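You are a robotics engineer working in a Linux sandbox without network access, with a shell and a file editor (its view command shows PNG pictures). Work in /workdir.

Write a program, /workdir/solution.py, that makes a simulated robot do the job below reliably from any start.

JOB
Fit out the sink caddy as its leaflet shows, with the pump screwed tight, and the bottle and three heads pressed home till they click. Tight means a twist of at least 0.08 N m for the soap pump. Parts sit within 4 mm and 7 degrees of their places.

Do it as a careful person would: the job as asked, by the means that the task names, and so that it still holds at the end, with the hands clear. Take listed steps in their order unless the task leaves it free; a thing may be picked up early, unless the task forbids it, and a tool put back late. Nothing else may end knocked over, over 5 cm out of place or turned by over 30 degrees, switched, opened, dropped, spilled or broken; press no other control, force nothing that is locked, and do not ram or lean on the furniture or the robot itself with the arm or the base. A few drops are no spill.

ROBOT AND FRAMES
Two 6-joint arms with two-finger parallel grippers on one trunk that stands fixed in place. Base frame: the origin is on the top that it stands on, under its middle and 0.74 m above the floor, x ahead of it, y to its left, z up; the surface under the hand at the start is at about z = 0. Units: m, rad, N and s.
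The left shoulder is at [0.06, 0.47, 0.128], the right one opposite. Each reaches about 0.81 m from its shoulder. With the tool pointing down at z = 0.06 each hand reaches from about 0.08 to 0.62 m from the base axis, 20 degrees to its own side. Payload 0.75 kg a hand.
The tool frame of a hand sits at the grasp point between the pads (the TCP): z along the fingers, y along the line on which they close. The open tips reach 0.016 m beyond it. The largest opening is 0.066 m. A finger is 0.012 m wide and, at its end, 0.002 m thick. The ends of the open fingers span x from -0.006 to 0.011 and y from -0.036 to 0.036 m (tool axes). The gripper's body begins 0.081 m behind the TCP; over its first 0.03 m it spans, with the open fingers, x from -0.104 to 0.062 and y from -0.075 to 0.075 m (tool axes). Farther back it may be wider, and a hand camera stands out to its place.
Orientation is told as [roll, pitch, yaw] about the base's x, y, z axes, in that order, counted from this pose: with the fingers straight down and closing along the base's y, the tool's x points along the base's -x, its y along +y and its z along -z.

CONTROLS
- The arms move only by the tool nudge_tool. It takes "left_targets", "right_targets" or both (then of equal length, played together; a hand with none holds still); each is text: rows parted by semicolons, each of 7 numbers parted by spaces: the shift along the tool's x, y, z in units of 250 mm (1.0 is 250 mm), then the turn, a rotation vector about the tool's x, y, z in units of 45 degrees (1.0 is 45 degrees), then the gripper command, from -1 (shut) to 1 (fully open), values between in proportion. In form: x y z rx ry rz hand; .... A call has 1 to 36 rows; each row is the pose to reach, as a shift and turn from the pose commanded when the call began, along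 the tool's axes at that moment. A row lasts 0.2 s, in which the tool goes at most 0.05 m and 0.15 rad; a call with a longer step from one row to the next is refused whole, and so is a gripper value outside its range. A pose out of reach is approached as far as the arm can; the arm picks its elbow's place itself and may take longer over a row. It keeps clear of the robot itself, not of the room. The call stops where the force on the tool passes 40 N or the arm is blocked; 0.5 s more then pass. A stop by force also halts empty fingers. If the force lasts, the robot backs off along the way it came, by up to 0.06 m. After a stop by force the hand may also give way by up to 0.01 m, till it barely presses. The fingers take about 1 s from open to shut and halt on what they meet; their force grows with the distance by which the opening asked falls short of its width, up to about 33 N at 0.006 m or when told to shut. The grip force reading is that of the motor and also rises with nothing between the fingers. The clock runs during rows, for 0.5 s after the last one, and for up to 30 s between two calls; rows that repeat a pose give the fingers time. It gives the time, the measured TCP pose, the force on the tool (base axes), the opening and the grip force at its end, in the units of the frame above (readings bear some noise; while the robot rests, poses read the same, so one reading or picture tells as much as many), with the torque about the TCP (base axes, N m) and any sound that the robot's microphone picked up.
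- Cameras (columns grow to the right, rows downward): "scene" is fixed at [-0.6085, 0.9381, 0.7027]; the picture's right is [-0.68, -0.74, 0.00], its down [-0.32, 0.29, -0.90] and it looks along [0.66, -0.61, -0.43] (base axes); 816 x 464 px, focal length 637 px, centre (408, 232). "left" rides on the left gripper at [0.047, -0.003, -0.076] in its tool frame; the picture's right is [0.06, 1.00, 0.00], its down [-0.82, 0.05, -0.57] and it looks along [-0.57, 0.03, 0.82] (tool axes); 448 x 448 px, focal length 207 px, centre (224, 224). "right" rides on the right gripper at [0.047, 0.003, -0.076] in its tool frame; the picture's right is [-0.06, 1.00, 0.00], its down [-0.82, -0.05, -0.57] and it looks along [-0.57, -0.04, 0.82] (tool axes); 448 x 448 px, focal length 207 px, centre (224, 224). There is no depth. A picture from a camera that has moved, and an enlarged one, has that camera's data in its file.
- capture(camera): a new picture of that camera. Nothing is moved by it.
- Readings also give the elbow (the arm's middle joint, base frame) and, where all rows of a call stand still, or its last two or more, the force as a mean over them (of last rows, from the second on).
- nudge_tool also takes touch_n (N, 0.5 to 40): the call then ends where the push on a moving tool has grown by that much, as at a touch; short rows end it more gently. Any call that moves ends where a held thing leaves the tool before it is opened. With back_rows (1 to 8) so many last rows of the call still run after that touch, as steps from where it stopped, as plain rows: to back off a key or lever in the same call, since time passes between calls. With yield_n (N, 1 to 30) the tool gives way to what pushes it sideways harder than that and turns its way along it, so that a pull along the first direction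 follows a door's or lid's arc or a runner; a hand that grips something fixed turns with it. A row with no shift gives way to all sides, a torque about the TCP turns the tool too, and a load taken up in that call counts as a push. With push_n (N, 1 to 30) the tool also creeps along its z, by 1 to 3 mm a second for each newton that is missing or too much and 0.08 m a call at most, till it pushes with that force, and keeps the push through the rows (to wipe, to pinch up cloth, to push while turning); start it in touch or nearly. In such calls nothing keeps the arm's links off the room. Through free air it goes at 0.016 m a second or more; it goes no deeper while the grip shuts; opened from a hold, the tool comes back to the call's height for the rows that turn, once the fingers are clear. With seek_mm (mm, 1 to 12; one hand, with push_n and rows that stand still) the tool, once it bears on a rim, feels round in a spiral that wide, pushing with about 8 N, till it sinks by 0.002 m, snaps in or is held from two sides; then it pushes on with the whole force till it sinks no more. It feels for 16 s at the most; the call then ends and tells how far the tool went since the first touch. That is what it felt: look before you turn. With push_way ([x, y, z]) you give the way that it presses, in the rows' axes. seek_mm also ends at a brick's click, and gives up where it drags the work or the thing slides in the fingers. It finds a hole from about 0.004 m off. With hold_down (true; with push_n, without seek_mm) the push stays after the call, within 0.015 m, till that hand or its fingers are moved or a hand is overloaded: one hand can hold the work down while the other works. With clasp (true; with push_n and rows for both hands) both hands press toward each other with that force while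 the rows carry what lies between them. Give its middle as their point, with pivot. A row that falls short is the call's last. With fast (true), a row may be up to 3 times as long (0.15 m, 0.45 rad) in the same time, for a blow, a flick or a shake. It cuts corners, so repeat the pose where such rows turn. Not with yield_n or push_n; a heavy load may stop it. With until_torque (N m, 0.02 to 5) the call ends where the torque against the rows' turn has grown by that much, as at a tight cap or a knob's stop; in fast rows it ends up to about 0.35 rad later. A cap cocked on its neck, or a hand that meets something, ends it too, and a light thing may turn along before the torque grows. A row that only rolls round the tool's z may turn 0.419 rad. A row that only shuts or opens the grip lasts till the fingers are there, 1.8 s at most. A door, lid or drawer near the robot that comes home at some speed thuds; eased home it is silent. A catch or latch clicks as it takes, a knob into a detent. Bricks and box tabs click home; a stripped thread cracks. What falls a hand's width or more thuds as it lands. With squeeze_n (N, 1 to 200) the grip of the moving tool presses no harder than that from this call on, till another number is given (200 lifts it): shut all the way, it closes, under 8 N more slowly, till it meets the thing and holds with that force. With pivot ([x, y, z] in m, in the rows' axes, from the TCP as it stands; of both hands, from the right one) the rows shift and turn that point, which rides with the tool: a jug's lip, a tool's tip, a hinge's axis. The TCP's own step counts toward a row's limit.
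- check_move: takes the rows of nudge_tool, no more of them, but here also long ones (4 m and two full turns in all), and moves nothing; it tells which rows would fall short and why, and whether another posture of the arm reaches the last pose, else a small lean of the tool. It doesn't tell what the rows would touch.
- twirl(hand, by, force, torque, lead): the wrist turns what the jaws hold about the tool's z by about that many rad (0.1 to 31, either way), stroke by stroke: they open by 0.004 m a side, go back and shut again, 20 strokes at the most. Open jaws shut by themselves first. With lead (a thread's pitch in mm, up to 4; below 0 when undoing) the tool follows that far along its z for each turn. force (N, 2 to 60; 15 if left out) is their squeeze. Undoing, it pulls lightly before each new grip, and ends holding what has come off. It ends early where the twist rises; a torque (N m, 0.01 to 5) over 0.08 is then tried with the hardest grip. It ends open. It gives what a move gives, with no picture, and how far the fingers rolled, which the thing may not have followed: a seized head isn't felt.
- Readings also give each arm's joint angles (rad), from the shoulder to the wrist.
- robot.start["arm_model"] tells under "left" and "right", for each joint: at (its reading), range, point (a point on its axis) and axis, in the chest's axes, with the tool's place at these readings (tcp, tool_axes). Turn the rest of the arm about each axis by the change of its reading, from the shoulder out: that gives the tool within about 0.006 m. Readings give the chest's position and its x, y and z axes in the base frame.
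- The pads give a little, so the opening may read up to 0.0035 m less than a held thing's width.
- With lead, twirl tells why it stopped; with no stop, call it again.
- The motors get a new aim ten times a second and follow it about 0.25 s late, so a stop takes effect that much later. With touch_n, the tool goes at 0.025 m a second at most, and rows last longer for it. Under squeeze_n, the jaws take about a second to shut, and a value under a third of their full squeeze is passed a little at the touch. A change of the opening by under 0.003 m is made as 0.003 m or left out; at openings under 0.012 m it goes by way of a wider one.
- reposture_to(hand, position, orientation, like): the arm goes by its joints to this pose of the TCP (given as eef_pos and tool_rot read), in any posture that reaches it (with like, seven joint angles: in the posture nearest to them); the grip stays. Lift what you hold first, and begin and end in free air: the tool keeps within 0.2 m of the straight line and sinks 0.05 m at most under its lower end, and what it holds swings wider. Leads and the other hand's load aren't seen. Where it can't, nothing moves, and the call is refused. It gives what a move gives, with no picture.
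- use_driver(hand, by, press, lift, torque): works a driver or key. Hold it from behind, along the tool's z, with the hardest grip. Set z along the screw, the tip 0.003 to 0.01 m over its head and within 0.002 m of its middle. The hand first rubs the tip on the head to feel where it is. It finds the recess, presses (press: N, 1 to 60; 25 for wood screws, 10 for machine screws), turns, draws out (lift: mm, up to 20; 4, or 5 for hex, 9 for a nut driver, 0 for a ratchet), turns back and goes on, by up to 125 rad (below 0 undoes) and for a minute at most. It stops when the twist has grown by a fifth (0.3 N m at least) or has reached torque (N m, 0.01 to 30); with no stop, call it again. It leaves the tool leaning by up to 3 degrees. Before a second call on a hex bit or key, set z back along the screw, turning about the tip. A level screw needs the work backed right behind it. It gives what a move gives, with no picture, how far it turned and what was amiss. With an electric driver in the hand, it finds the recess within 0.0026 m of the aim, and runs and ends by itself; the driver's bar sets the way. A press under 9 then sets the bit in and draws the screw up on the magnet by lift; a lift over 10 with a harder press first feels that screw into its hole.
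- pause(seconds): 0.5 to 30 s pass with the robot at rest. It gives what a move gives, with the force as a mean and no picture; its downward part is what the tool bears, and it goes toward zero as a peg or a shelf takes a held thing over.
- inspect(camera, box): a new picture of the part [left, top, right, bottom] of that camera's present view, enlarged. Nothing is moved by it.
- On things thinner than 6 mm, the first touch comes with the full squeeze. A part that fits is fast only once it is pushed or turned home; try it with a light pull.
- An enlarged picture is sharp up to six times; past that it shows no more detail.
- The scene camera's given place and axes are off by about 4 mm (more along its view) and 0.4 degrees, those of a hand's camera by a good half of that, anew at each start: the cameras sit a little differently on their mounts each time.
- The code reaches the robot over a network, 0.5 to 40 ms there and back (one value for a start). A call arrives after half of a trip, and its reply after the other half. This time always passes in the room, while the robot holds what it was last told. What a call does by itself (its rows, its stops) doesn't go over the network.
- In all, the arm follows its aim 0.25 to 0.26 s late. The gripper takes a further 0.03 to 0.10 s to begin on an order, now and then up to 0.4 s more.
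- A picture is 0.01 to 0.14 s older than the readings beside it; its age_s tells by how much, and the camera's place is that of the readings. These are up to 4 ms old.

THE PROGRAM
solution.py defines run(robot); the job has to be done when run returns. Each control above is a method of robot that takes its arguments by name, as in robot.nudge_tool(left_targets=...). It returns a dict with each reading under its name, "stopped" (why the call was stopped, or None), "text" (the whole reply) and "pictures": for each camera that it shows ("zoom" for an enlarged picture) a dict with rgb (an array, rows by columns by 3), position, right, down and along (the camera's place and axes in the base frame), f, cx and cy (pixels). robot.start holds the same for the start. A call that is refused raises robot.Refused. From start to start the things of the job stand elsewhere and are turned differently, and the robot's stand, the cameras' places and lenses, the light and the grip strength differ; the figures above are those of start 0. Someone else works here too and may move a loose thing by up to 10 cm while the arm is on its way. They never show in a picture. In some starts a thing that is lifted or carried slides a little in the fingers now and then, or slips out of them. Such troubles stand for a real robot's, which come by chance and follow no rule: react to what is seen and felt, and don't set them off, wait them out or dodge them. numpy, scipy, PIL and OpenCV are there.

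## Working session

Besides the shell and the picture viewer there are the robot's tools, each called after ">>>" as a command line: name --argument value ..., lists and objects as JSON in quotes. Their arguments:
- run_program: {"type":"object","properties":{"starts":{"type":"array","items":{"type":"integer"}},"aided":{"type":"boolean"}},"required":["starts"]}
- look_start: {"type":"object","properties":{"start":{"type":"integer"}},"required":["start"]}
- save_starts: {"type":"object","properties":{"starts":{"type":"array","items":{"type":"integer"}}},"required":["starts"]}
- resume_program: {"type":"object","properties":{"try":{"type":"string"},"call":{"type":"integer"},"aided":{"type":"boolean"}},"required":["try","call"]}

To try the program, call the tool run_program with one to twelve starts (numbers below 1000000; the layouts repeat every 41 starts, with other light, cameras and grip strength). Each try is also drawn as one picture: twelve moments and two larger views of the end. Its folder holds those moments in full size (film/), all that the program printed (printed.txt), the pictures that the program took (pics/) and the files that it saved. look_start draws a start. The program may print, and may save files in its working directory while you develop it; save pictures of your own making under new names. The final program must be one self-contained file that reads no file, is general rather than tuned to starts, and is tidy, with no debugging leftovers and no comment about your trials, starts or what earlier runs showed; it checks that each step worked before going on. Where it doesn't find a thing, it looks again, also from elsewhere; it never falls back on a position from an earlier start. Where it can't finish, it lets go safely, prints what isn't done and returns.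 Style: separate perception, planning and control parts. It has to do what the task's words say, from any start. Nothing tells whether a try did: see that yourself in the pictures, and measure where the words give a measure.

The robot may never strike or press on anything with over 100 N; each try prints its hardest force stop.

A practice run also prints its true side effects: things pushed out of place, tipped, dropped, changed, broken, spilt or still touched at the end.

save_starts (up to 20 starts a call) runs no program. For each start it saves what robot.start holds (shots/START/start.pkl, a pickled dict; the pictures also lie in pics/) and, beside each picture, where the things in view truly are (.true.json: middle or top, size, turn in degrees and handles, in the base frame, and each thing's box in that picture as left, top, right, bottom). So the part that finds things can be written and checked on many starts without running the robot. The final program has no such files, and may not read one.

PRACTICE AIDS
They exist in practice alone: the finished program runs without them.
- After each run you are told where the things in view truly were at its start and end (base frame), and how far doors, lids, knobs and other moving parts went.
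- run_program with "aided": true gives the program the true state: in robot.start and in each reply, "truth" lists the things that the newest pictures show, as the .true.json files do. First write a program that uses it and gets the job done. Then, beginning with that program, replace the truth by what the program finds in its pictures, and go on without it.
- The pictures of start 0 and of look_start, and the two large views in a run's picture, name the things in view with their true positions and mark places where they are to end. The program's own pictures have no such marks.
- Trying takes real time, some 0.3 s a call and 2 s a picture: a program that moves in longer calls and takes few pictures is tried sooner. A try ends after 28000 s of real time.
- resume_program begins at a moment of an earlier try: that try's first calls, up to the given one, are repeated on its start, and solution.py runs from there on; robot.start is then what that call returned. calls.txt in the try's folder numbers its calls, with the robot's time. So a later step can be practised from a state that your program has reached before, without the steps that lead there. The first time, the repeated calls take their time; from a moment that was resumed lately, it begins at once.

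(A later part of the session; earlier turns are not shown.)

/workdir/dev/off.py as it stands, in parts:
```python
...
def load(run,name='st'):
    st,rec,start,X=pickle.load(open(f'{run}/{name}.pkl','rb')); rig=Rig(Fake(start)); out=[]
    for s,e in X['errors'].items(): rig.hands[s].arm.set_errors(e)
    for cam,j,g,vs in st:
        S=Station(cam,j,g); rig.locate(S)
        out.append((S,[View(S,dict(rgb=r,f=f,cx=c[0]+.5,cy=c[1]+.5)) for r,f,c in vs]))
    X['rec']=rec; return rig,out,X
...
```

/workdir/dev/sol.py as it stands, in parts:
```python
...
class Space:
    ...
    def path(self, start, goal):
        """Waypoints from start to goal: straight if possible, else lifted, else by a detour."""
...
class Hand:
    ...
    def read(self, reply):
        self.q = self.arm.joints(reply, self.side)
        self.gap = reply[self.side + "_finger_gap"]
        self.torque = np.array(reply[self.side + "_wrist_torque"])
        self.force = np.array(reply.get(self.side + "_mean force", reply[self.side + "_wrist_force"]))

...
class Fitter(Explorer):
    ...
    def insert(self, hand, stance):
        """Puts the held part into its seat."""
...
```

```bash
cd /workdir && cat dev/src/90_job.py dev/src/45_world.py
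```

```text
# ======================================================================================
# The job
# ======================================================================================

ATTEMPTS = 10
ATTEMPTS = 6  #DEV


class Job(Fitter):
    """Takes the parts in the leaflet's order, checks each and copes with what goes wrong."""

    def __init__(self, robot):
        super().__init__(robot)
        self.shunned, self.step, self.moved, self.unheard = {}, None, set(), 0

    def route(self, part, *layouts):
        """The planner for a part among the other things as they stand now, or as in the layouts."""
        terrain = self.terrain_with(*layouts or [self.world.layout(part)])
        spaces = {hand.side: Space(hand.arm, terrain, arm_balls(self.rig.other(hand).arm, PARKED))
                  for hand in self.hands}
        seat = self.world.planned(part)[part.parent] @ part.seat if layouts else self.world.seat_of(part)
        return Route(spaces, part, seat, self.shunned)

    def attempt(self, purpose, stance):
        """Notes the step that is being tried, so that another is preferred if it fails."""
        self.step = (purpose, stance.side, stance.hold)
        LOG("  ", purpose, stance.side, "lean", round(np.degrees(np.arccos(min(1, -stance.tool[2, 2])))), "up", stance.upward, "cost", round(stance.cost, 2), stance.tool[:3, 3] * 1e3)  #DEV
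        return stance

    def in_the_way(self, part):
        """The part that has to be moved now so that this one can be picked up in its turn, if any."""
        layout = {**self.world.layout(part), **self.world.planned(part)}
        if not self.route(part, layout).blocked():
            return None
        near = [other for other in self.world.loose() if length(other.pose[:3, 3] - part.pose[:3, 3]) < 0.2]
        return next((other for other in sorted(near, key=lambda other: other is not part)
                     if other not in self.moved and not self.route(other, self.world.layout(other)).blocked()
                     and (other is part or not self.route(part, {**layout, other: None}).blocked())), None)

    def move_aside(self, part):
        """Sets a part, in a hand or on the table, down where it will be free in its turn."""
        later = self.route(part, self.world.layout(part), self.world.planned(part))
        if part.pose is not None:
            now = self.route(part, self.world.layout(part))
            index = later.aside(now.options, now.starts.cost[0] + now.penalty("pick", now.options))[0]
            self.pick(part, self.attempt("pick", now.starts.stance(0, index)))
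        hand = self.carrier()
        self.set_down(hand, self.attempt("table", later.aside([(hand.side, hand.load.hold)], np.zeros(1))[1]))

    def make_room(self, part):
        """Sees to it that this part and all later ones can be picked up."""
        if self.carrier() and self.carrier().load.part is not part:
            self.move_aside(self.carrier().load.part)
        for other in map(self.in_the_way, [] if self.carrier() else self.world.loose()):
            if other:
                self.moved.add(other)
                self.move_aside(other)

    def bring(self, part):
        """Takes the part, by as many changes of grip as it needs, into its seat. Returns the hand."""
        for _ in range(12):
            hand = self.carrier()
            if hand is None:
                self.pick(part, self.attempt("pick", self.route(part).from_rest()))
                checkpoint(self, "picked")  #DEV
                continue
            purpose, stance = self.route(part).from_hand(hand.side, hand.load.hold)
            if purpose == "seat":
                self.insert(hand, self.attempt(purpose, stance))
                return hand
            if purpose == "table":
                self.set_down(hand, self.attempt(purpose, stance))
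            else:
                self.hand_over(hand, self.attempt(purpose, stance[0]), stance[1])
        raise Trouble(f"the {part.name} did not get to its place")

    def revisit(self, skill, part, holds):
        """Uses a skill on a part that stands in its parent, if a hand can get at it, and looks at the result."""
        stance = self.route(part).in_place(skill.__name__, holds)
        if stance:
            hand = skill(part, self.attempt(skill.__name__, stance))
            with suppress(Trouble):
                self.watch(hand, part, [hand.tool])
            self.verify(hand, part)

    def secure(self, part):
        """Presses home what has a latch, in the grip and then with the fingertips, till every latch
        up to this part has been heard to take, or has borne the hardest push twice and sits low."""
        due = self.world.latching(part)
        owed = lambda: len(due) - (self.rig.clicks - self.rig.pops + self.unheard)
        for other in 2 * due[:2]:
            for skill, holds in ((self.reseat, other.kind.holds), (self.push, other.kind.pushes)):
                if owed() > 0:
                    self.revisit(skill, other, holds)
        if part in due:
            part.fast = owed() <= 0 or self.world.misfit(part)[0] < 2 * MM
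        self.unheard += owed() - sum(not other.fast for other in due)

    def fit_part(self, part):
        """One try at fitting a part; it counts as fitted once it is seen to sit right."""
        self.make_room(part)
        if part.pose is None and not self.carrier():
            raise Trouble(f"the {part.name} was not found")
        if part.rider_of is not part.parent:
            self.verify(self.bring(part), part)
        elif not self.world.sits_right(part) and not self.world.ready_to_fasten(part):
            self.revisit(self.reseat, part, part.kind.holds)
        checkpoint(self, "released")  #DEV
        if part.fastening == "screw" and self.world.ready_to_fasten(part) and not self.world.sits_right(part):
            self.secure(part)
            route, part.fast = self.route(part), False
            self.verify(self.screw(part, self.attempt("turn", route.for_turning()), route), part)
        if self.world.ready_to_fasten(part) or not part.fastening:
            self.secure(part)
        part.fitted = self.world.sits_right(part)

    def retreat(self):
        """Lets go of all that is not safely held and takes both hands out of the way."""
        for hand in self.hands:
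            if hand.load and hand.load.part.rider_of:
                hand.load.part.pose, hand.load = hand.tool @ hand.load.pose, None
            if hand.load and not hand.holds():
                hand.load.part.last, hand.load = hand.tool[:3, 3], None
            if not hand.load:
                self.rig.grip(hand, min(hand.gap + 10 * MM, OPEN))
        for hand in sorted(self.hands, key=lambda hand: -hand.tool[2, 3]):
            with suppress(Trouble):
                self.draw_back(hand, hand.tool, np.clip(0.17 - hand.tool[2, 3], 0.04, HOVER), 1)
            self.go(hand, PARKED)
            if not hand.load:
                self.rig.grip(hand, OPEN)

    def empty_hands(self):
        for hand in self.hands:
            if hand.load:
                self.put_away(hand)
                self.go(hand, PARKED)

    def prepare(self):
        self.rise()
        self.take_stock(self.get_bearings())

    def finish(self, part):
        self.shunned, lost_track, carried = {}, False, None
        for _ in range(ATTEMPTS):
            self.step = None
            try:
                if lost_track:
                    self.retreat()
                    if self.carrier() and self.carrier().load is carried:
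                        self.empty_hands()
                    carried = self.carrier() and self.carrier().load
                    self.take_stock(self.overviews())
                    lost_track = False
                checkpoint(self, part.name)  #DEV
                self.fit_part(part)
                if part.fitted:
                    return
                raise Stuck(f"the {part.name} does not sit right yet")
            except Trouble as trouble:
                print(f"Trying again: {trouble}.")
                LOG("TROUBLE", self.rig.robot.n, trouble)  #DEV
                lost_track = not isinstance(trouble, Stuck)
                self.rig.doubt_aims()
                self.shunned[self.step] = self.shunned.get(self.step, 0.0) + (3.0 if isinstance(trouble, OutOfReach) else 0.5)
        raise Trouble(f"the {part.name} could not be fitted")

    def undone(self):
        return [part for part in self.world.parts if not part.fitted]

    def work(self):
        try:
            self.prepare()
            for _ in range(3):
                if self.undone():
                    for part in self.undone():
                        self.finish(part)
                    self.retreat()
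                    self.world.review(self.overviews())
                    self.remap()
        except Trouble as trouble:
            print(f"Giving up: {trouble}.")
        for step in (self.retreat, self.empty_hands):
            with suppress(Trouble):
                step()
        undone = [part.name for part in self.undone()]
        undone += ["a latch that was not heard to click"] * (self.unheard > 0)
        print("Not done: " + ", ".join(undone) + "." if undone else "All parts are fitted.")


def run(robot):
    cv2.setNumThreads(1)
    Job(robot).work()


# ======================================================================================
# Perception: the model of the table
# ======================================================================================

SEARCH_ORDER = ("leaflet", "block", "first divider", "second divider", "bottle", "blue pad", "yellow pad",
                "red pad", "cup head", "cup handle", "dish head", "pump", "dish handle", "pump head")


def levelled(T):
    return shift(*T[:2, 3]) @ spin(2, np.arctan2(T[1, 0], T[0, 0]))


def fit_rider(shape, T, views, blockers, reach):
    """Fits a shape that stands loosely in another."""
    guess = Guess(shape, T, certainty(reach / 3, 2 * DEG), shape.centre * [1, 1, 0.3])
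    fit([guess], views, narrowing(reach), blockers)
    return guess


class World:
    """Where the table ends and where each thing is; a thing in a hand or lost has no pose."""

    def __init__(self):
        self.things = kit()
        self.caddy, self.block = self.things["caddy"], self.things["block"]
        self.parts = [thing for thing in self.things.values() if thing.parent]
        self.edges = None

    def present(self, *without):
        return [thing for thing in self.things.values() if thing.pose is not None and thing not in without]

    def loose(self):
        return [part for part in self.parts if part.pose is not None and part.rider_of is None]

    def latching(self, part):
        """The parts up to this one that click home, the most likely to be loose first: what has not
        clicked or stands high, then the bottle, which every twist of the pump works on, then the latest."""
        due = [other for other in self.parts[:self.parts.index(part) + 1] if other.fastening == "click"]
        return sorted(due[:1] + due[:0:-1], key=lambda other: other.fast and self.misfit(other)[0] < 2.5 * MM)

    def layout(self, *without):
        return {thing: thing.pose for thing in self.present(*without)}

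    def solids(self, *without):
        placed = [thing.shape.solids.placed(thing.pose, 0.7 * MM) for thing in self.present(*without)]
        return [Solids.joined(placed)] if placed else []

    def put(self, thing, T):
        """Notes a thing's new pose; what stands in it goes along."""
        for rider in self.present():
            if rider.rider_of is thing and thing.pose is not None:
                self.put(rider, T @ inverse(thing.pose) @ rider.pose)
        thing.pose = T

    def planned(self, part):
        """Where the parts before this one will be when its turn has come."""
        poses = {self.caddy: self.caddy.pose}
        for earlier in self.parts[:self.parts.index(part)]:
            poses[earlier] = poses[earlier.parent] @ earlier.seat
        return poses

    def seat_of(self, part):
        """The part's pose when fitted: on its parent, and turned as the caddy is."""
        seat = part.parent.pose @ part.seat
        ahead = (inverse(seat) @ self.caddy.pose)[:2, 0]
        return seat @ spin(2, np.arctan2(ahead[1], ahead[0]))

    def nearest_seat(self, part, T):
        """Of the part's poses when fitted, the one that is turned most like T."""
        seats = self.seat_of(part) @ part.kind.symmetries
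        return seats[np.argmax(np.trace(inverse(T) @ seats, axis1=1, axis2=2))]

    def misfit(self, part):
        """How far the part is off its seat: upward, sideways and in angle."""
        off = inverse(self.nearest_seat(part, part.pose)) @ part.pose
        away = apply(off, part.shape.centre) - part.shape.centre
        angle = angle_between(off[:3, 2], UP) if part.kind.turns == ROUND else length(vector_of(off[:3, :3]))
        return away[2], length(away[:2]), angle

    def sits_right(self, part):
        """Whether the part is on its seat. What has clicked cannot be far off, however it looks."""
        height, aside, angle = self.misfit(part)
        slack = 1.0 if not part.fastening else 2.0 if part.fastening == "click" else 1.5
        return (part.fast or not part.fastening) and abs(height) < 2 * MM * slack \
            and aside < 3.2 * MM * slack and angle < 5.5 * DEG * slack

    def ready_to_fasten(self, part):
        """Whether the part stands so near its seat that it can be clicked or screwed home."""
        height, aside, angle = self.misfit(part)
        return bool(part.fastening) and height < 9 * MM and aside < 6 * MM and angle < 10 * DEG

    def refine(self, thing, views, blockers, reach):
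        """A guess of the thing's pose near the known one."""
        method = fit_rider if thing.rider_of else fit_freely if thing.perched else refit
        return method(thing.shape, thing.pose, views, blockers, reach)

    def find_over_seat(self, part, views, blockers):
        """The best guess of a part that stands anywhere between its seat and its entry."""
        sunk = self.misfit(part)[0]
        seated = fit_rider(part.shape, self.nearest_seat(part, part.pose), views, blockers, 4 * MM)
        best = fit_rider(part.shape, part.pose, views, blockers, 5 * MM)
        for height in np.arange(0, part.entry + 4 * MM, 7 * MM):
            if max(best.support, seated.support) < 0.8:
                guess = fit_rider(part.shape, raised(part.pose, height - sunk), views, blockers, 7 * MM)
                best = max(best, guess, key=lambda guess: guess.support)
        return best if best.support > seated.support + 0.03 else seated

    def confirm(self, thing, scan):
        """Whether the scan shows the thing about where it was; refines its pose."""
        views, blockers = scan.showing(thing), self.solids(thing)
        if thing.parent and thing.rider_of is thing.parent:
            guess = self.find_over_seat(thing, views, blockers)
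        else:
            guess = self.refine(thing, views, blockers, 5 * MM)
        there = guess.support > 0.6 or guess.support > 0.45 and scan.likeness(thing, guess.pose) > 0.5
        LOG("   confirm", thing.name, round(guess.support, 2), round(guess.seen, 2), round(scan.likeness(thing, guess.pose), 2))  #DEV
        if there:
            self.put(thing, guess.pose)
        return there

    def follow_caddy(self, scan, overviews):
        """Finds the caddy anew, near where it was."""
        last = self.caddy.pose
        yaws = np.arctan2(last[1, 0], last[0, 0]) + np.arange(-12, 13) * 4 * DEG
        matches = [match_caddy(views[0], last[:2, 3], (0.13, 0.13), yaws) for views in overviews]
        for merit, near in sorted(matches, key=lambda match: -match[0])[:5]:
            if merit > 0.05:
                self.put(self.caddy, near)
                if self.confirm(self.caddy, scan):
                    return
        self.put(self.caddy, last)
        raise Trouble("the caddy was not found again")

    def found_in(self, thing, carrier, T, scan):
        thing.pose, thing.rider_of = T, carrier
        if not self.confirm(thing, scan):
            thing.pose = thing.rider_of = None
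        return thing.pose is not None

    def hunt(self, thing, scan):
        """Looks for a thing in any pose, around where it was lost and around the caddy."""
        known = [(other.shape, other.pose) for other in self.present()]
        for point in (thing.last, *apply(self.caddy.pose, np.array([[-0.08, 0, 0], [0.08, 0, 0]]))):
            if thing.pose is None and scan.facing(point, 0):
                thing.pose = Hunt(scan, np.r_[point[:2], RIM], known, self.solids()).find(thing)
        thing.perched = thing.pose is not None

    def seek(self, thing, scan, thorough):
        """Looks for a thing in the packing block, if it came in it, on the table and, if it is its
        turn, in its seat and, if thorough, anywhere."""
        thing.rider_of, thing.perched = None, False
        if thing.packed is None or self.block.pose is None \
                or not self.found_in(thing, self.block, self.block.pose @ thing.packed, scan):
            thing.pose, thing.sought = scan.search(thing, self.edges, self.solids()), True
        if thing.pose is None and thing is next(part for part in self.parts if not part.fitted):
            if not self.found_in(thing, thing.parent, self.seat_of(thing), scan) and thorough and thing.last is not None:
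                self.hunt(thing, scan)
        if thing.pose is not None:
            thing.fast &= thing.rider_of is thing.parent
            scan.explain(thing.shape, thing.pose)
        LOG("   seek", thing.name, None if thing.pose is None else apply(thing.pose, thing.shape.centre) * 1e3)  #DEV

    def scan_of(self, overviews):
        """The scan of these overviews, in which the caddy has been found."""
        scan = Scan([view for group in overviews for view in group[1:]])
        self.edges = self.edges or scan.table_edges()
        scan.confine(self.edges)
        if not self.confirm(self.caddy, scan):
            self.follow_caddy(scan, overviews)
        return scan

    def review(self, overviews):
        """Counts those parts as not fitted that now stand high in their seats or lie on the table."""
        scan = self.scan_of(overviews)
        for thing in self.present():
            scan.explain(thing.shape, thing.pose)
        for part in self.parts:
            guess = self.find_over_seat(part, scan.showing(part), self.solids(part))
            T = guess.pose if guess.support > 0.6 else scan.search(part, self.edges, self.solids())
            LOG("   review", part.name, round(guess.support, 2), None if T is None else (T - part.pose)[:3, 3] * 1e3)  #DEV
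            if T is not None and (guess.support <= 0.6 or T[2, 3] > part.pose[2, 3] + 4 * MM):
                self.put(part, T)
                part.rider_of = part.parent if guess.support > 0.6 else None
                part.fitted = part.fast = False

    def take_stock(self, overviews, held, thorough):
        """Confirms what was known and searches for the rest. Returns what was not found; that
        stays in the model where it was last seen."""
        scan = self.scan_of(overviews)
        loose = [thing for thing in map(self.things.get, SEARCH_ORDER) if not thing.fitted and thing not in held]
        lost = {thing: (thing.pose, thing.rider_of) for thing in loose
                if thing.pose is None or not self.confirm(thing, scan)}
        for thing in lost:
            if thing.pose is not None:
                thing.pose, thing.last = None, apply(thing.pose, thing.shape.centre)
        for thing in self.present():
            scan.explain(thing.shape, thing.pose)
        for thing in lost:
            self.seek(thing, scan, thorough)
        missing = [thing for thing in lost if thing.pose is None]
        for thing in missing:
            thing.pose, thing.rider_of = lost[thing]
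        return missing
```

```bash
cd /workdir && ls runs/068_start65 | head -30; ls runs/068_start65/film | head -20; cat dev/lg.sh; grep -n "seek pump head\|TROUBLE\|stop" runs/068_start65/log.txt | head -60
```

```text
calls.txt
cp_1098.pkl
cp_113.pkl
cp_1215.pkl
cp_1228.pkl
cp_1243.pkl
cp_1277.pkl
cp_1292.pkl
cp_130.pkl
cp_1409.pkl
cp_1426.pkl
cp_1457.pkl
cp_1473.pkl
cp_1590.pkl
cp_1706.pkl
cp_1827.pkl
cp_1948.pkl
cp_196.pkl
cp_2071.pkl
cp_2087.pkl
cp_2100.pkl
cp_211.pkl
cp_2221.pkl
cp_2235.pkl
cp_2268.pkl
cp_2290.pkl
cp_2411.pkl
cp_2428.pkl
cp_2456.pkl
cp_2504.pkl
00_0s.png
01_86s.png
02_201s.png
03_415s.png
04_801s.png
05_1095s.png
06_1504s.png
07_2033s.png
08_2744s.png
09_3203s.png
10_3744s.png
11_4145s.png
#!/bin/bash
# lg.sh RUN_START [from-pattern] [lines]
f=$(ls -d /workdir/runs/$(printf %03d $((10#${1%_*})))_start${1#*_})/log.txt
cut -c1-150 $f | grep -v "confirm\|caddy sup\|check_move None" | sed -n "/${2:-.}/,\$p" | head -${3:-150}
36:   seek pump head [267.34 -69.54  10.36]
51:TROUBLE 133 dropped on purpose
128:TROUBLE 289 dropped on purpose
362:TROUBLE 681 dropped on purpose
374:   seek pump head None
390:   seek pump head None
392:TROUBLE 799 the pump head was not found
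406:   seek pump head [ 660.99 -449.88   10.09]
410:   call 862 nudge_tool stopped in row 13 (right hand): the force on the tool passed its limit at 75 N (the readings are from after the stop); the commanded pose is now the measured one {'stopped in row 13 (right hand)': 'the force on the tool passed its limit at 75 N (the readings are from after the stop); the commanded pose is now the measured one'}
411:TROUBLE 862 stopped in row 13 (right hand): the force on the tool passed its limit at 75 N (the readings are from after the stop); the commanded pose is now the measured one
424:   seek pump head None
439:   seek pump head None
444:TROUBLE 980 the pump head is not where it was expected
457:   seek pump head None
482:   seek pump head None
486:   call 1099 nudge_tool stopped in row 13 (right hand): the force on the tool passed its limit at 44 N (the readings are from after the stop); the commanded pose is now the measured one {'stopped in row 13 (right hand)': 'the force on the tool passed its limit at 44 N (the readings are from after the stop); the commanded pose is now the measured one'}
487:TROUBLE 1099 stopped in row 13 (right hand): the force on the tool passed its limit at 44 N (the readings are from after the stop); the commanded pose is now the measured one
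500:   seek pump head None
519:   seek pump head None
524:TROUBLE 1217 the pump head is not where it was expected
573:   call 1293 nudge_tool stopped in row 8 (right hand): the held thing left the tool; the commanded pose is now the measured one {'heard': 'thud', 'stopped in row 8 (right hand)': 'the held thing left the tool; the commanded pose is now the measured one'}
574:TROUBLE 1293 stopped in row 8 (right hand): the held thing left the tool; the commanded pose is now the measured one
586:   seek pump head None
597:   seek pump head None
642:TROUBLE 1476 dropped on purpose
655:   seek pump head None
666:   seek pump head None
668:TROUBLE 1590 the dish head was not found
679:   seek pump head None
690:   seek pump head None
697:TROUBLE 1711 the dish head is not where it was expected
707:   seek pump head None
717:   seek pump head None
724:TROUBLE 1833 the dish head is not where it was expected
734:   seek pump head None
747:   seek pump head None
754:TROUBLE 1954 the dish head is not where it was expected
766:   seek pump head None
776:   seek pump head None
783:TROUBLE 2076 the dish head is not where it was expected
798:TROUBLE 2103 dropped on purpose
810:   seek pump head None
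821:   seek pump head None
871:TROUBLE 2293 dropped on purpose
883:   seek pump head None
893:   seek pump head None
954:TROUBLE 2504 the blue pad does not sit right yet
958:TROUBLE 2511 the blue pad is not where it was expected
968:   seek pump head None
979:   seek pump head None
1010:TROUBLE 2679 the blue pad is not where it was expected
1021:   seek pump head None
1038:   seek pump head None
1107:TROUBLE 2913 dropped on purpose
1113:   seek pump head None
1120:   seek pump head None
1125:TROUBLE 3032 the red pad in the hand is not where it was expected
1126:   call 3043 nudge_tool stopped in row 3 (left hand): the force on the tool changed by as much as was asked; the commanded pose now lies on the row's line, as far along as the tool got {'stopped in row 3 (left hand)': "the force on the tool changed by as much as was asked; the commanded pose now lies on the row's line, as far along as the tool got"}
1136:   seek pump head None
1145:   seek pump head None
```

```bash
cd /workdir && cat dev/src/40_detection.py dev/src/42_hunt.py
```

```text
# ======================================================================================
# Perception: finding things by their colours and silhouettes
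# ======================================================================================

# Each paint is a line in the space of log(R/G), log(B/G) and log(G), counted from the table's colour.
PAINTS = {"table": ((0, 0, -0.5), (0, 0, 0.4)), "white": ((0.12, 0.1, -0.45), (0.12, 0.1, 0.7)),
          "black": ((0.08, 0.07, -2.5), (0.08, 0.07, -0.85)), "tan": ((0.27, -0.13, -1), (0.24, -0.08, 0.1)),
          "yellow": ((0.2, -0.35, 0.1), (0.38, -1.3, -0.3)), "orange": ((0.48, -0.4, -0.3), (0.7, -1.3, -0.4)),
          "red": ((0.5, 0.08, -0.4), (1.4, 0.08, -1.1)), "pink": ((0.48, 0.28, -0.4), (1.5, 0.92, -1.3)),
          "blue": ((0, 0.38, -0.55), (-0.25, 0.7, -1.1)), "sky": ((0.02, 0.2, 0.1), (-0.3, 0.4, -0.8))}
TABLE, EXPLAINED = 0, len(PAINTS)


def paint_map(view):
    """For each 2 x 2 pixels of the picture the number of the nearest paint."""
    small = cv2.resize(view.rgb.astype(np.float32), None, fx=0.5, fy=0.5, interpolation=cv2.INTER_AREA)
    red, green, blue = np.moveaxis(np.log(cv2.GaussianBlur(small, (0, 0), 0.5) + 8), -1, 0)
    colour = np.dstack([red - green, blue - green, green])
    table = (2 * green - red - blue > 0.15) & (np.abs(red - blue) < 0.3) & (green > 4)
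    colour -= np.median(colour[table], 0) if table.mean() > 0.04 else np.float32([-0.16, -0.08, 4.95])
    scale = np.float32([1, 1, 0.15])
    gaps = []
    for first, last in np.float32(list(PAINTS.values())) * scale:
        offset, run = colour * scale - first, last - first
        gaps.append(length(offset - np.clip(offset @ run / (run @ run), 0, 1)[..., None] * run))
    return np.argmin(gaps, 0).astype(np.uint8)


@lru_cache(None)
def painted_skin(shape, paints):
    """Points on a shape, their normals, and what each paint seen there says for it (-1 to 1)."""
    points, normals = shape.skin(shape.radius / (7 if len(shape.pieces) < 3 else 13))
    merits = np.full((len(shape.pieces), len(PAINTS) + 1), -0.5)
    merits[:, TABLE], merits[:, EXPLAINED] = -1, 0
    for merit, names in zip(merits, itertools.cycle(paints)):
        for rank, name in enumerate(names.split()):
            merit[list(PAINTS).index(name)] = 0.5 if rank else 1
    return points - 1.5 * MM * normals, normals, merits[shape.solids.distance(points).argmin(1)]


class Scan:
    """The paints in some views. What is explained (the robot, things found) is struck out."""

    def __init__(self, views):
        self.paints = {view: paint_map(view) for view in views}
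        self.ground = {}
        for view, paints in self.paints.items():
            rows, columns = np.indices(np.array(paints.shape) // 2).reshape(2, -1)
            rays = view.rays(4 * np.c_[columns, rows] + 1.5)
            self.ground[view] = view.eye + rays * view.eye[2] / np.maximum(-rays[:, 2:], 0.02)
            self.strike_out(view, view.station.robot.hide(self.ground[view], view.eye))

    def strike_out(self, view, covered):
        covered = cv2.dilate(covered.reshape(len(self.paints[view]) // 2, -1).astype(np.uint8), np.ones((2, 2)))
        self.paints[view][np.kron(covered, np.ones((2, 2), np.uint8)) > 0] = EXPLAINED

    def explain(self, shape, T, grow=3 * MM):
        solids = shape.solids.placed(T, grow)
        for view in self.facing(apply(T, shape.centre), shape.radius + grow):
            self.strike_out(view, solids.hide(self.ground[view], view.eye))

    def confine(self, edges):
        """Strikes out all that lies beyond the table."""
        for view, ground in self.ground.items():
            self.strike_out(view, ~on_the_table(ground, edges))

    def facing(self, point, radius):
        return [view for view in self.paints if view.holds(view.project(point)[0], -radius / view.pixel_size(point))
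                and (point - view.eye) @ view.station.pose[:3, 2] > -radius]

    def showing(self, thing):
        return self.facing(apply(thing.pose, thing.shape.centre), thing.shape.radius / 2)

    def at(self, view, pixels, image=None, outside=EXPLAINED):
        image = self.paints[view] if image is None else image
        cells = (np.clip(pixels, 0, view.size - 1) / 2).astype(int)
        return np.where(view.holds(pixels, 0), image[cells[..., 1], cells[..., 0]], outside)

    def table_edges(self):
        """The y of the table's right and left edge."""
        x, y = np.arange(0.17, 0.45, 0.01), np.arange(-0.85, 0.85, 0.005)
        points = np.stack(np.broadcast_arrays(x[:, None], y, 0.0), -1)
        paints = np.concatenate([self.at(view, view.project(points)[0]) for view in self.paints])
        table = np.sum(paints == TABLE, 0) > 0.4 * np.sum(paints != EXPLAINED, 0) + 3
        table = np.convolve(table, np.ones(5), "same") > 2.5
        return min(y[table].min(initial=0), NARROWEST[0]), max(y[table].max(initial=0), NARROWEST[1])

    def score(self, thing, poses):
        """How much of the pictures speaks for the thing at each of the poses, and how much speaks at all."""
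        points, normals, merits = painted_skin(thing.shape, thing.paints)
        placed = apply(poses, points)
        normals = normals @ np.swapaxes(poses[:, :3, :3], 1, 2)
        total, weight = np.zeros((2, len(poses)))
        for view in self.facing(placed[0].mean(0), thing.shape.radius):
            paints = self.at(view, view.project(placed)[0])
            sight = view.eye - placed
            share = np.maximum(np.sum(sight * normals, -1), 0) / np.maximum(length(sight), 0.05) ** 3
            total += np.sum(share * merits[np.arange(len(points)), paints], 1)
            weight += np.sum(share * np.where(paints == EXPLAINED, 0.1 * view.holds(view.project(placed)[0]), 1), 1)
        return total, weight + 1e-9

    def likeness(self, thing, T):
        return np.divide(*self.score(thing, T[None]))[0]

    def seeds(self, thing, piece, height, edges):
        """Places on the table where most views show the main paint of a piece at this height."""
        x, y = np.arange(-0.06, 0.72, 5 * MM), np.arange(*edges, 5 * MM)
        points = np.stack(np.broadcast_arrays(x[:, None], y, height), -1)
        paint = list(PAINTS).index(thing.paints[piece % len(thing.paints)].split()[0])
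        paints = np.array([self.at(view, view.project(points)[0]) for view in self.paints])
        votes = np.float32(np.sum(paints == paint, 0) / (np.sum(paints != EXPLAINED, 0) + 1.0))
        size = thing.shape.solids.radii[piece] / (5 * MM)
        votes = cv2.GaussianBlur(votes, (0, 0), 0.3 * size)
        peaks = np.argwhere((votes == cv2.dilate(votes, np.ones((9, 9)))) & (votes > max(0.05, 0.45 * votes.max())))
        return [points[i, j] for i, j in sorted(peaks, key=lambda peak: -votes[tuple(peak)])[:3]]

    def climb(self, thing, heart, poses):
        """Moves each of the poses to where it scores best; returns the best few with their scores."""
        step = thing.shape.radius / 4
        for keep in (99, 16, 10, 6, 6, 6, 6):
            moves = [shift(*step * way) for way in np.array([(0, 0), (1, 0), (-1, 0), (0, 1), (0, -1)])]
            tries = np.array(moves)[:, None] @ poses
            if keep <= 10:
                turn = [0, 0, 0, 0, 0, 1.2 * step / thing.shape.radius]
                turned = [[nudged(T @ shift(*heart), way * np.array(turn)) @ shift(*-heart) for T in poses] for way in (1, -1)]
                tries = np.concatenate([tries, turned])
            scores = self.score(thing, tries.reshape(-1, 4, 4))[0].reshape(len(tries), -1)
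            order = np.argsort(-scores.max(0))[:keep]
            poses, scores = tries[scores.argmax(0)[order], order], scores.max(0)[order]
            step *= 0.7
        return poses, scores

    def search(self, thing, edges, blockers):
        """The thing's pose on the table, or None."""
        shape, found = thing.shape, []
        piece = int(np.argmax([np.ptp(cloud, axis=0).prod() for cloud in shape.clouds]))
        heart = shape.solids.centres[piece]
        for rest in thing.kind.rests + thing.kind.spills * thing.sought:
            centred = shift(*-apply(rest, heart)[:2]) @ rest
            turned = spin(2, np.arange(0, 360 / thing.kind.repeats(rest), 15) * DEG) @ centred
            for seed in self.seeds(thing, piece, apply(rest, heart)[2], edges):
                poses, scores = self.climb(thing, heart, shift(*seed[:2]) @ turned)
                found.append((scores[0], poses[0]))
        found.sort(key=lambda entry: -entry[0])
        starts = [T for score, T in found[:3] if score > 0.4 * found[0][0]]
        starts += [end_for_end(shape, T) for T in starts if thing.kind.repeats(T) == 1]
        rated = [self.rate(thing, T, blockers, found[0][0]) for T in starts]
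        merit, T = max(rated, key=lambda entry: entry[0], default=(0, None))
        return T if merit else None

    def rate(self, thing, T, blockers, top):
        """Fits a thing near T. Returns how well it fits there (0 if it won't do) and its pose. top is
        the best score of any pose."""
        shape, views = thing.shape, self.facing(apply(T, thing.shape.centre), 0)
        guess = refit(shape, T, views, blockers, 0.15 * shape.radius)
        (score,), (weight,) = self.score(thing, guess.pose[None])
        likeness, centre = score / weight, apply(guess.pose, shape.centre)[None]
        LOG("      candidate", thing.name, centre * 1e3, round(np.degrees(np.arctan2(guess.pose[1, 0], guess.pose[0, 0]))), round(likeness, 2), round(guess.support, 2)) if likeness > 0.25 and guess.support > 0.4 else 0  #DEV
        if likeness < 0.25 or guess.support < 0.4 or any(solids.distance(centre).min() < 0.5 * MM for solids in blockers):
            return 0, T
        telltale = refit(thing.kind.telltale, guess.pose, views, blockers, 1 * MM).support if thing.kind.telltale else 0
        return likeness + guess.support + score / top + telltale, guess.pose


def on_the_table(points, edges):
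    x, y = points[..., 0], points[..., 1]
    return (x > -0.055) & (x < 0.76) & (y > edges[0] + 8 * MM) & (y < edges[1] - 8 * MM)


def end_for_end(shape, T):
    middle = apply(T, shape.centre)
    return shift(*middle) @ spin(2, np.pi) @ shift(*-middle) @ T


def refit(shape, T, views, blockers, reach, loose=None):
    """Fits a shape that rests on the table within reach of T."""
    guess = Guess(shape, T, on_table(reach, reach / shape.radius))
    fit([guess], views, narrowing(reach), blockers, loose)
    return guess


def narrowing(reach):
    return np.geomspace(max(reach, 2.5 * MM), 1.5 * MM, 3 + (reach > 5 * MM))


# ======================================================================================
# Perception: finding a fallen thing in any pose
# ======================================================================================

class Hunt:
    """The edges around a point that none of the known things accounts for. Each pixel holds its
    edge's strength and twice its direction as a complex number, so that clutter cancels out."""

    def __init__(self, scan, point, known, blockers):
        self.scan, self.point, self.blockers, self.random = scan, point, blockers, np.random.default_rng(0)
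        self.grid = point * [1, 1, 0] + np.mgrid[-100:101:8, -100:101:8, 8:165:8].reshape(3, -1).T * MM
        self.views = sorted(scan.facing(point, 0), key=lambda view: -np.mean(view.shows(self.grid[::50])))[:10]
        self.fields = [self.strange_edges(view, known) for view in self.views]

    def strange_edges(self, view, known):
        image = view.contrast(0.9)
        field = np.sum((cv2.Sobel(image, -1, 1, 0) + 1j * cv2.Sobel(image, -1, 0, 1)) ** 2, -1) / 64
        field /= np.abs(field) + 9
        strange = np.ones(field.shape, np.uint8)
        for shape, T in known:
            points = apply(T, shape.outline(T, view.eye, 1.5 * MM)[0])
            pixels = view.project(points[view.shows(points, self.blockers)])[0].round().astype(int)
            strange[pixels[:, 1], pixels[:, 0]] = 0
        field *= cv2.erode(strange, np.ones((5, 5)))
        return np.float32(np.dstack([field.real, field.imag]))

    def blurred(self, fields, width):
        return [cv2.GaussianBlur(field, (0, 0), width / view.pixel_size(self.point))
                for view, field in zip(self.views, fields)]

    def likely_places(self, thing):
        """Where the thing's middle may be: outside the known things, where the views show its paints."""
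        merits = painted_skin(thing.shape, thing.paints)[2].max(0).astype(np.float32)
        images = [cv2.dilate(merits[paint_map(view)], np.ones((3, 3))).repeat(2, 0).repeat(2, 1) for view in self.views]
        votes = sum(lookup(image, view.project(self.grid)[0]) for view, image in zip(self.views, self.blurred(images, 3 * MM)))
        votes /= 1 + sum(view.holds(view.project(self.grid)[0]) for view in self.views)
        votes[self.blockers[0].distance(self.grid).min(1) < -4 * MM] = -1
        return self.grid[np.argsort(-votes)[:min(2500, np.sum(votes > 0.5 * votes.max()))]]

    def best_place(self, shape, R, places, fields, spacing):
        """The shape, turned by R, at that of the places where the edges agree best: the score and the pose."""
        middle, total = places.mean(0), np.zeros(len(places))
        T = pose(R, middle) @ shift(*-shape.centre)
        for view, field in zip(self.views, fields):
            points, ways = shape.outline(T, view.eye, spacing)
            along = view.project(apply(T, points + 1e-4 * ways))[0] - view.project(apply(T, points))[0]
            doubled = -np.square(unit(along) @ [1, 1j])
            values = lookup(field, view.project(places[:, None] - middle + apply(T, points))[0])
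            total += values[..., 0] @ doubled.real + values[..., 1] @ doubled.imag
        return total.max(), shift(*places[np.argmax(total)] - middle) @ T

    def improve(self, shape, T, width, fields):
        """The best of some random poses near T, with its score."""
        places = apply(T, shape.centre) + self.random.normal(0, 1.3 * width, (60, 3))
        turns = self.random.normal(0, 1.5 * width / shape.radius, (14, 3))
        return max((self.best_place(shape, rotation_of(turn) @ T[:3, :3], places, fields, shape.radius / 10)
                    for turn in turns), key=lambda entry: entry[0])

    def candidates(self, shape, places):
        """A few poses that agree well with the strange edges, found from coarse to fine."""
        fields = self.blurred(self.fields, min(4 * MM, shape.radius / 9))
        found = [self.best_place(shape, R, places, fields, shape.radius / 5)
                 for R in Rotation.random(500, self.random).as_matrix()]
        for keep, width in ((50, 3 * MM), (20, 2 * MM), (10, 1.2 * MM)):
            fields = self.blurred(self.fields, width)
            found = [self.improve(shape, T, width, fields) for _, T in sorted(found, key=lambda entry: -entry[0])[:keep]]
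        return [T for _, T in found]

    def find(self, thing):
        """The thing's pose, or None."""
        shape, places = thing.shape, self.likely_places(thing)
        guesses = [fit_freely(shape, T, self.views, self.blockers, 4 * MM)
                   for T in (self.candidates(shape, places) if len(places) else ())]
        for guess in sorted(guesses, key=lambda guess: -guess.support * guess.seen):
            whole = sum(np.sum(view.shows(apply(guess.pose, shape.outline(guess.pose, view.eye, 3 * MM)[0])))
                        for view in self.views) * 3 * MM
            LOG("      hunt", thing.name, apply(guess.pose, shape.centre) * 1e3, np.array([guess.support, guess.seen, guess.seen / (whole + 1e-9), self.scan.likeness(thing, guess.pose)])) if guess.support > 0.6 else 0  #DEV
            if guess.support > 0.7 and guess.seen > max(0.5 * whole, 0.3) and self.scan.likeness(thing, guess.pose) > 0.4:
                return guess.pose
        return None


def fit_freely(shape, T, views, blockers, reach):
    guess = Guess(shape, T, certainty(reach, reach / shape.radius))
    fit([guess], views, narrowing(reach), blockers)
    return guess
```

```bash
cd /workdir && sed -n 375,412p runs/068_start65/log.txt | cut -c1-170; python3 - <<'E'
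import pickle,glob
t=pickle.load(open('runs/068_start65/truths.pkl','rb'))
print(type(t),len(t))
E
ls runs/068_start65/pics | head -5; ls runs/068_start65/pics | wc -l; sed -n 855,866p runs/068_start65/calls.txt | cut -c1-200
```

```text
   confirm caddy 0.87 9.56 0.8
   confirm leaflet 0.8 5.22 0.93
   confirm block 0.79 5.57 0.96
   confirm blue pad 0.72 2.39 0.6
   confirm yellow pad 0.76 2.0 0.69
   confirm red pad 0.75 1.89 0.67
   confirm cup head 0.77 3.72 0.96
   confirm cup handle 0.92 1.05 0.93
   confirm dish head 0.7 1.6 0.72
   confirm dish handle 0.75 1.53 0.93
   confirm pump head 0.22 0.87 -0.27
      hunt pump head [418.82 -21.43  31.31] [0.99 0.26 0.19 0.  ]
      hunt pump head [412.71 -12.14  31.1 ] [0.63 0.36 0.28 0.  ]
      hunt pump head [417.25 -18.38  31.8 ] [1.   0.22 0.16 0.  ]
      hunt pump head [417.34 -20.86  30.55] [1.   0.1  0.07 0.  ]
   seek pump head None
CHECKPOINT pump head 799 t 1101.1 cpu 115
TROUBLE 799 the pump head was not found
   confirm caddy 0.87 6.19 0.87
   confirm leaflet 0.86 2.45 0.92
   confirm block 0.9 2.83 0.92
   confirm blue pad 0.78 1.53 0.63
   confirm yellow pad 0.83 1.02 0.67
   confirm red pad 0.87 0.8 0.66
   confirm cup head 0.69 1.88 0.97
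   confirm cup handle 0.92 0.65 0.98
   confirm dish head 0.64 0.74 0.75
   confirm dish handle 0.84 0.51 0.93
      candidate pump head [[ 660.99 -449.88   10.09]] -12 0.7 0.78
      candidate pump head [[ 643.03 -462.33   10.35]] -105 0.51 0.41
      candidate pump head [[ 641.14 -460.05   10.35]] 76 0.48 0.44
   seek pump head [ 660.99 -449.88   10.09]
CHECKPOINT pump head 861 t 1189.0 cpu 120
   route pump head table 9.56
   pick right lean 0 up 0.0 cost 1.77 [ 648.06 -447.15   20.9 ]
   call 862 nudge_tool stopped in row 13 (right hand): the force on the tool passed its limit at 75 N (the readings are from after the stop); the commanded pose is now th
TROUBLE 862 stopped in row 13 (right hand): the force on the tool passed its limit at 75 N (the readings are from after the stop); the commanded pose is now the measured 
   confirm caddy 0.93 6.28 0.74
<class 'list'> 3314
000_left.json
000_left.png
000_right.json
000_right.png
000_scene.json
3162
855 1182.8 s inspect
856 1182.8 s inspect
857 1184.8 s nudge_tool
858 1184.8 s capture
859 1184.8 s inspect
860 1184.9 s inspect
861 1189.0 s nudge_tool
862 1205.7 s nudge_tool
863 1206.4 s nudge_tool
864 1207.1 s nudge_tool
865 1208.9 s nudge_tool
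866 1209.6 s reposture_to
```

View /workdir/runs/068_start65/film/06_1504s.png

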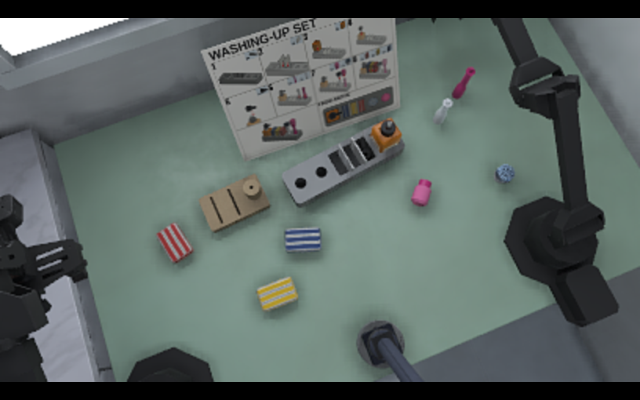

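```bash
cd /workdir && python3 - <<'E'
import pickle,glob
t=pickle.load(open('runs/068_start65/truths.pkl','rb'))
print(t[0] if not isinstance(t[0],tuple) else (t[0][0],str(t[0][1])[:600]))
last=None
for e in t:
    n,tr=e[0],e[-1]
    try:
        for x in tr:
            if 'pump head' in x.get('name','') or 'pump_head' in x.get('name',''):
                p=[round(v*1000) for v in x.get('middle',x.get('top'))]
                if p!=last and n>600: print(n,p)
                last=p
    except Exception as ex: print('ERR',ex,str(e)[:300]); break
E
cat dev/src/50_space.py | sed -n 1,110p
```

```text
(1, "[{'name': 'sink caddy', 'centre': [0.418, -0.086, 0.021], 'size': [0.3, 0.088, 0.042], 'yaw': 98.0, 'tilt': 0, 'foot_top_z': [0.0, 0.042]}, {'name': 'caddy divider', 'centre': [0.42, 0.238, 0.032], 'size': [0.004, 0.069, 0.056], 'yaw': -86.0, 'tilt': 0, 'foot_top_z': [0.004, 0.06]}, {'name': 'caddy divider', 'centre': [0.423, 0.193, 0.032], 'size': [0.004, 0.069, 0.056], 'yaw': -86.0, 'tilt': 0, 'foot_top_z': [0.004, 0.06]}, {'name': 'washing-up pad', 'centre': [0.279, 0.074, 0.013], 'size': [0.026, 0.056, 0.085], 'yaw': 105.0, 'tilt': 90, 'foot_top_z': [0.0, 0.026]}, {'name': 'washing-up pad'")
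ERR 'NoneType' object is not iterable (1, [{'name': 'sink caddy', 'centre': [0.418, -0.086, 0.021], 'size': [0.3, 0.088, 0.042], 'yaw': 98.0, 'tilt': 0, 'foot_top_z': [0.0, 0.042]}, {'name': 'caddy divider', 'centre': [0.42, 0.238, 0.032], 'size': [0.004, 0.069, 0.056], 'yaw': -86.0, 'tilt': 0, 'foot_top_z': [0.004, 0.06]}, {'name': 'ca


# ======================================================================================
# Planning: free space, paths and viewpoints
# ======================================================================================

PARKED = np.array([0.0, -0.35, 1.6, 0.0, 1.85, 0.0])
JOINT_COST = np.array([1.2, 1.2, 1.0, 0.6, 0.6, 0.5])
HAND_BALLS = np.array([[0, 0, -5, 42], [0, 0, -45, 62], [0, 50, -82, 38], [0, -50, -82, 38],
                       [40, 0, -83, 30], [-60, 0, -118, 42], [-98, 0, -118, 40], [-8, 0, -120, 45],
                       [-8, 0, -165, 45], [0, 0, -200, 45]]) * MM


@lru_cache(None)
def skin_of(shape, spacing):
    return shape.skin(spacing)[0]


@lru_cache(None)
def hand_points(gap, spacing):
    finger = skin_of(FINGER, spacing)
    return np.vstack([apply(T, finger) for T in finger_poses(np.eye(4), gap)])


def arm_balls(arm, q):
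    """Centres and radii of balls around the upper arm (4), the forearm (4) and the hand."""
    upper, fore, _, tool = arm.links(q)
    along = np.outer([0.0, 0.09, 0.18, 0.27], UP)
    centres = np.concatenate([apply(upper, along), apply(fore, along), apply(tool, HAND_BALLS[:, :3])], -2)
    return centres, np.r_[[0.07] * 4, [0.055] * 4, HAND_BALLS[:, 3]]


def ball_gaps(first, second):
    (a, a_radii), (b, b_radii) = first, second
    return length(a[..., :, None, :] - b[..., None, :, :]) - a_radii[:, None] - b_radii


class Terrain:
    """A height map of the table with everything on it. Without edges the table is unexplored."""
    CELL, CORNER, SIZE = 2 * MM, np.array([-0.4, -0.9]), np.array([650, 900])

    def __init__(self, placed, edges):
        right, left = edges or NARROWEST
        x, y = np.meshgrid(*(self.CORNER[i] + self.CELL * np.arange(self.SIZE[i]) for i in (0, 1)),
                           indexing="ij", sparse=True)
        self.heights = np.where((x > 0.78) | (y < right - 0.025), 0.9, 0.22 * (y > left + 0.02)).astype(np.float32)
        if edges is None:
            self.heights = np.maximum(self.heights, np.clip(2 * (x - 0.33), 0.14, 0.28)).astype(np.float32)
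        for shape, T in placed:
            for cloud, planes in zip(shape.clouds, shape.solids.placed(T, MM).pieces()):
                self.draw(apply(T, cloud), planes)
        self.grown = {}

    def cells(self, points):
        return np.clip(((points[..., :2] - self.CORNER) / self.CELL + 0.5).astype(int), 0, self.SIZE - 1)

    def draw(self, cloud, planes):
        low, high = self.cells(cloud.min(0) - 2 * MM), self.cells(cloud.max(0) + 2 * MM) + 1
        x, y = (self.CORNER[i] + self.CELL * np.arange(low[i], high[i]) for i in (0, 1))
        top = np.full((len(x), len(y)), np.inf)
        bottom = -top
        for a, b, c, d in planes:
            level = -(a * x[:, None] + b * y + d) / (c if abs(c) > 1e-6 else 1e-6)
            if c > -1e-6:
                top = np.minimum(top, level)
            else:
                bottom = np.maximum(bottom, level)
        patch = self.heights[low[0]:high[0], low[1]:high[1]]
        patch[...] = np.maximum(patch, np.where(top > bottom, top - MM, 0))

    def height(self, points, margin):
        """The greatest height within margin of each point."""
        size = 2 * int(margin / self.CELL + 0.25) + 1
        if size not in self.grown:
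            self.grown[size] = cv2.dilate(self.heights, cv2.getStructuringElement(cv2.MORPH_ELLIPSE, (size, size)))
        cells = self.cells(points)
        return self.grown[size][cells[..., 0], cells[..., 1]]

    def clears(self, poses, points, margin):
        """For each of the poses, whether the points that it carries keep the margin."""
        free = np.ones(len(poses), bool)
        for some in np.array_split(np.arange(len(poses)), len(poses) * len(points) // 100000 + 1):
            placed = apply(poses[some], points)
            free[some] = np.all(placed[..., 2] > self.height(placed, margin) + margin, axis=-1)
        return free


class Space:
    """The room in which one arm may move, with its fingers this far apart and perhaps a load
    (its shape and its pose in the tool frame). other holds the balls around the other arm."""

    def __init__(self, arm, terrain, other=None, gap=OPEN, load=None):
        self.arm, self.terrain, self.other, self.gap, self.load = arm, terrain, other, round(gap, 3), load

    def with_gap(self, gap):
        return Space(self.arm, self.terrain, self.other, gap, self.load)

    def spares_robot(self, q, margin):
        centres, radii = arm_balls(self.arm, q)
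        free = ball_gaps((centres[:, :4], radii[:4]), (centres[:, 8:], radii[8:])).min((1, 2)) > 0.01
        from_foot = np.min(length(centres[:, 8:] - apply(self.arm.base, -0.12 * UP)) - radii[8:], 1)
        free &= from_foot > min(16 * margin, 0.14)
        if self.other is not None:
            free &= ball_gaps((centres, radii), self.other).min((1, 2)) > 0.02
        return free

    def fits_arm(self, q, margin):
        upper, fore = self.arm.links(q)[:2]
        return self.terrain.clears(fore, skin_of(FOREARM, 30 * MM), max(margin, 14 * MM)) \
            & self.terrain.clears(upper, UPPER_ARM.points[4:], 6 * MM)
```

```bash
cd /workdir && python3 - <<'E'
import pickle,glob
t=pickle.load(open('runs/068_start65/truths.pkl','rb'))
last=None
for e in t:
    n,tr=e[0],e[-1]
    for x in tr or []:
        if 'pump head' in x.get('name',''):
            p=[round(v*1000) for v in x['centre']]
            if p!=last and n>600: print(n,p, x['tilt'])
            last=p
E
python3 - <<'E'
import pickle,sys,glob,json
sys.path.insert(0,'/workdir/dev')
import os
os.chdir('/workdir')
print(open('runs/068_start65/calls.txt').read().splitlines()[800:860:4])
print(sorted(glob.glob('runs/068_start65/pics/8[0-5]*.png'))[:70])
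E
```

```text
677 [272, -72, 38] 0
679 [400, -141, 149] 3
680 [432, -146, 35] 141
2476 [432, -147, 34] 141
2478 [431, -148, 34] 140
2479 [431, -147, 34] 140
2481 [431, -146, 34] 142
2482 [432, -146, 34] 140
2483 [431, -144, 34] 141
2484 [431, -146, 34] 141
2485 [430, -146, 34] 141
2488 [429, -146, 34] 143
2489 [429, -146, 33] 145
2490 [428, -146, 32] 151
2491 [428, -145, 21] 180
2638 [427, -145, 21] 180
2639 [427, -145, 20] 179
2641 [427, -145, 21] 180
2644 [428, -144, 21] 180
2649 [428, -143, 20] 180
2650 [427, -144, 20] 180
2651 [426, -143, 20] 180
2653 [426, -144, 20] 179
2654 [425, -144, 20] 180
2655 [424, -144, 20] 178
2656 [422, -144, 20] 180
2658 [421, -144, 20] 179
2659 [420, -144, 20] 180
2660 [421, -144, 20] 180
2662 [421, -143, 20] 179
2663 [421, -144, 20] 180
2665 [420, -143, 20] 180
2666 [420, -143, 21] 180
2865 [421, -144, 21] 180
['801 1132.6 s nudge_tool', '805 1137.2 s nudge_tool', '809 1141.7 s nudge_tool', '813 1145.4 s inspect', '817 1147.8 s inspect', '821 1154.4 s inspect', '825 1156.8 s inspect', '829 1159.0 s inspect', '833 1161.1 s inspect', '837 1168.8 s capture', '841 1171.3 s capture', '845 1178.1 s nudge_tool', '849 1180.5 s nudge_tool', '853 1182.7 s nudge_tool', '857 1184.8 s nudge_tool']
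['runs/068_start65/pics/800_left.png', 'runs/068_start65/pics/801_zoom.png', 'runs/068_start65/pics/802_zoom.png', 'runs/068_start65/pics/804_left.png', 'runs/068_start65/pics/805_zoom.png', 'runs/068_start65/pics/806_zoom.png', 'runs/068_start65/pics/808_left.png', 'runs/068_start65/pics/809_zoom.png', 'runs/068_start65/pics/810_zoom.png', 'runs/068_start65/pics/813_left.png', 'runs/068_start65/pics/814_zoom.png', 'runs/068_start65/pics/815_zoom.png', 'runs/068_start65/pics/817_left.png', 'runs/068_start65/pics/818_zoom.png', 'runs/068_start65/pics/819_zoom.png', 'runs/068_start65/pics/821_left.png', 'runs/068_start65/pics/822_zoom.png', 'runs/068_start65/pics/823_zoom.png', 'runs/068_start65/pics/827_right.png', 'runs/068_start65/pics/828_zoom.png', 'runs/068_start65/pics/829_zoom.png', 'runs/068_start65/pics/831_right.png', 'runs/068_start65/pics/832_zoom.png', 'runs/068_start65/pics/833_zoom.png', 'runs/068_start65/pics/836_right.png', 'runs/068_start65/pics/837_zoom.png', 'runs/068_start65/pics/838_zoom.png', 'runs/068_start65/pics/840_right.png', 'runs/068_start65/pics/841_zoom.png', 'runs/068_start65/pics/842_zoom.png', 'runs/068_start65/pics/844_right.png', 'runs/068_start65/pics/845_zoom.png', 'runs/068_start65/pics/846_zoom.png', 'runs/068_start65/pics/849_right.png', 'runs/068_start65/pics/850_zoom.png', 'runs/068_start65/pics/851_zoom.png']
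```

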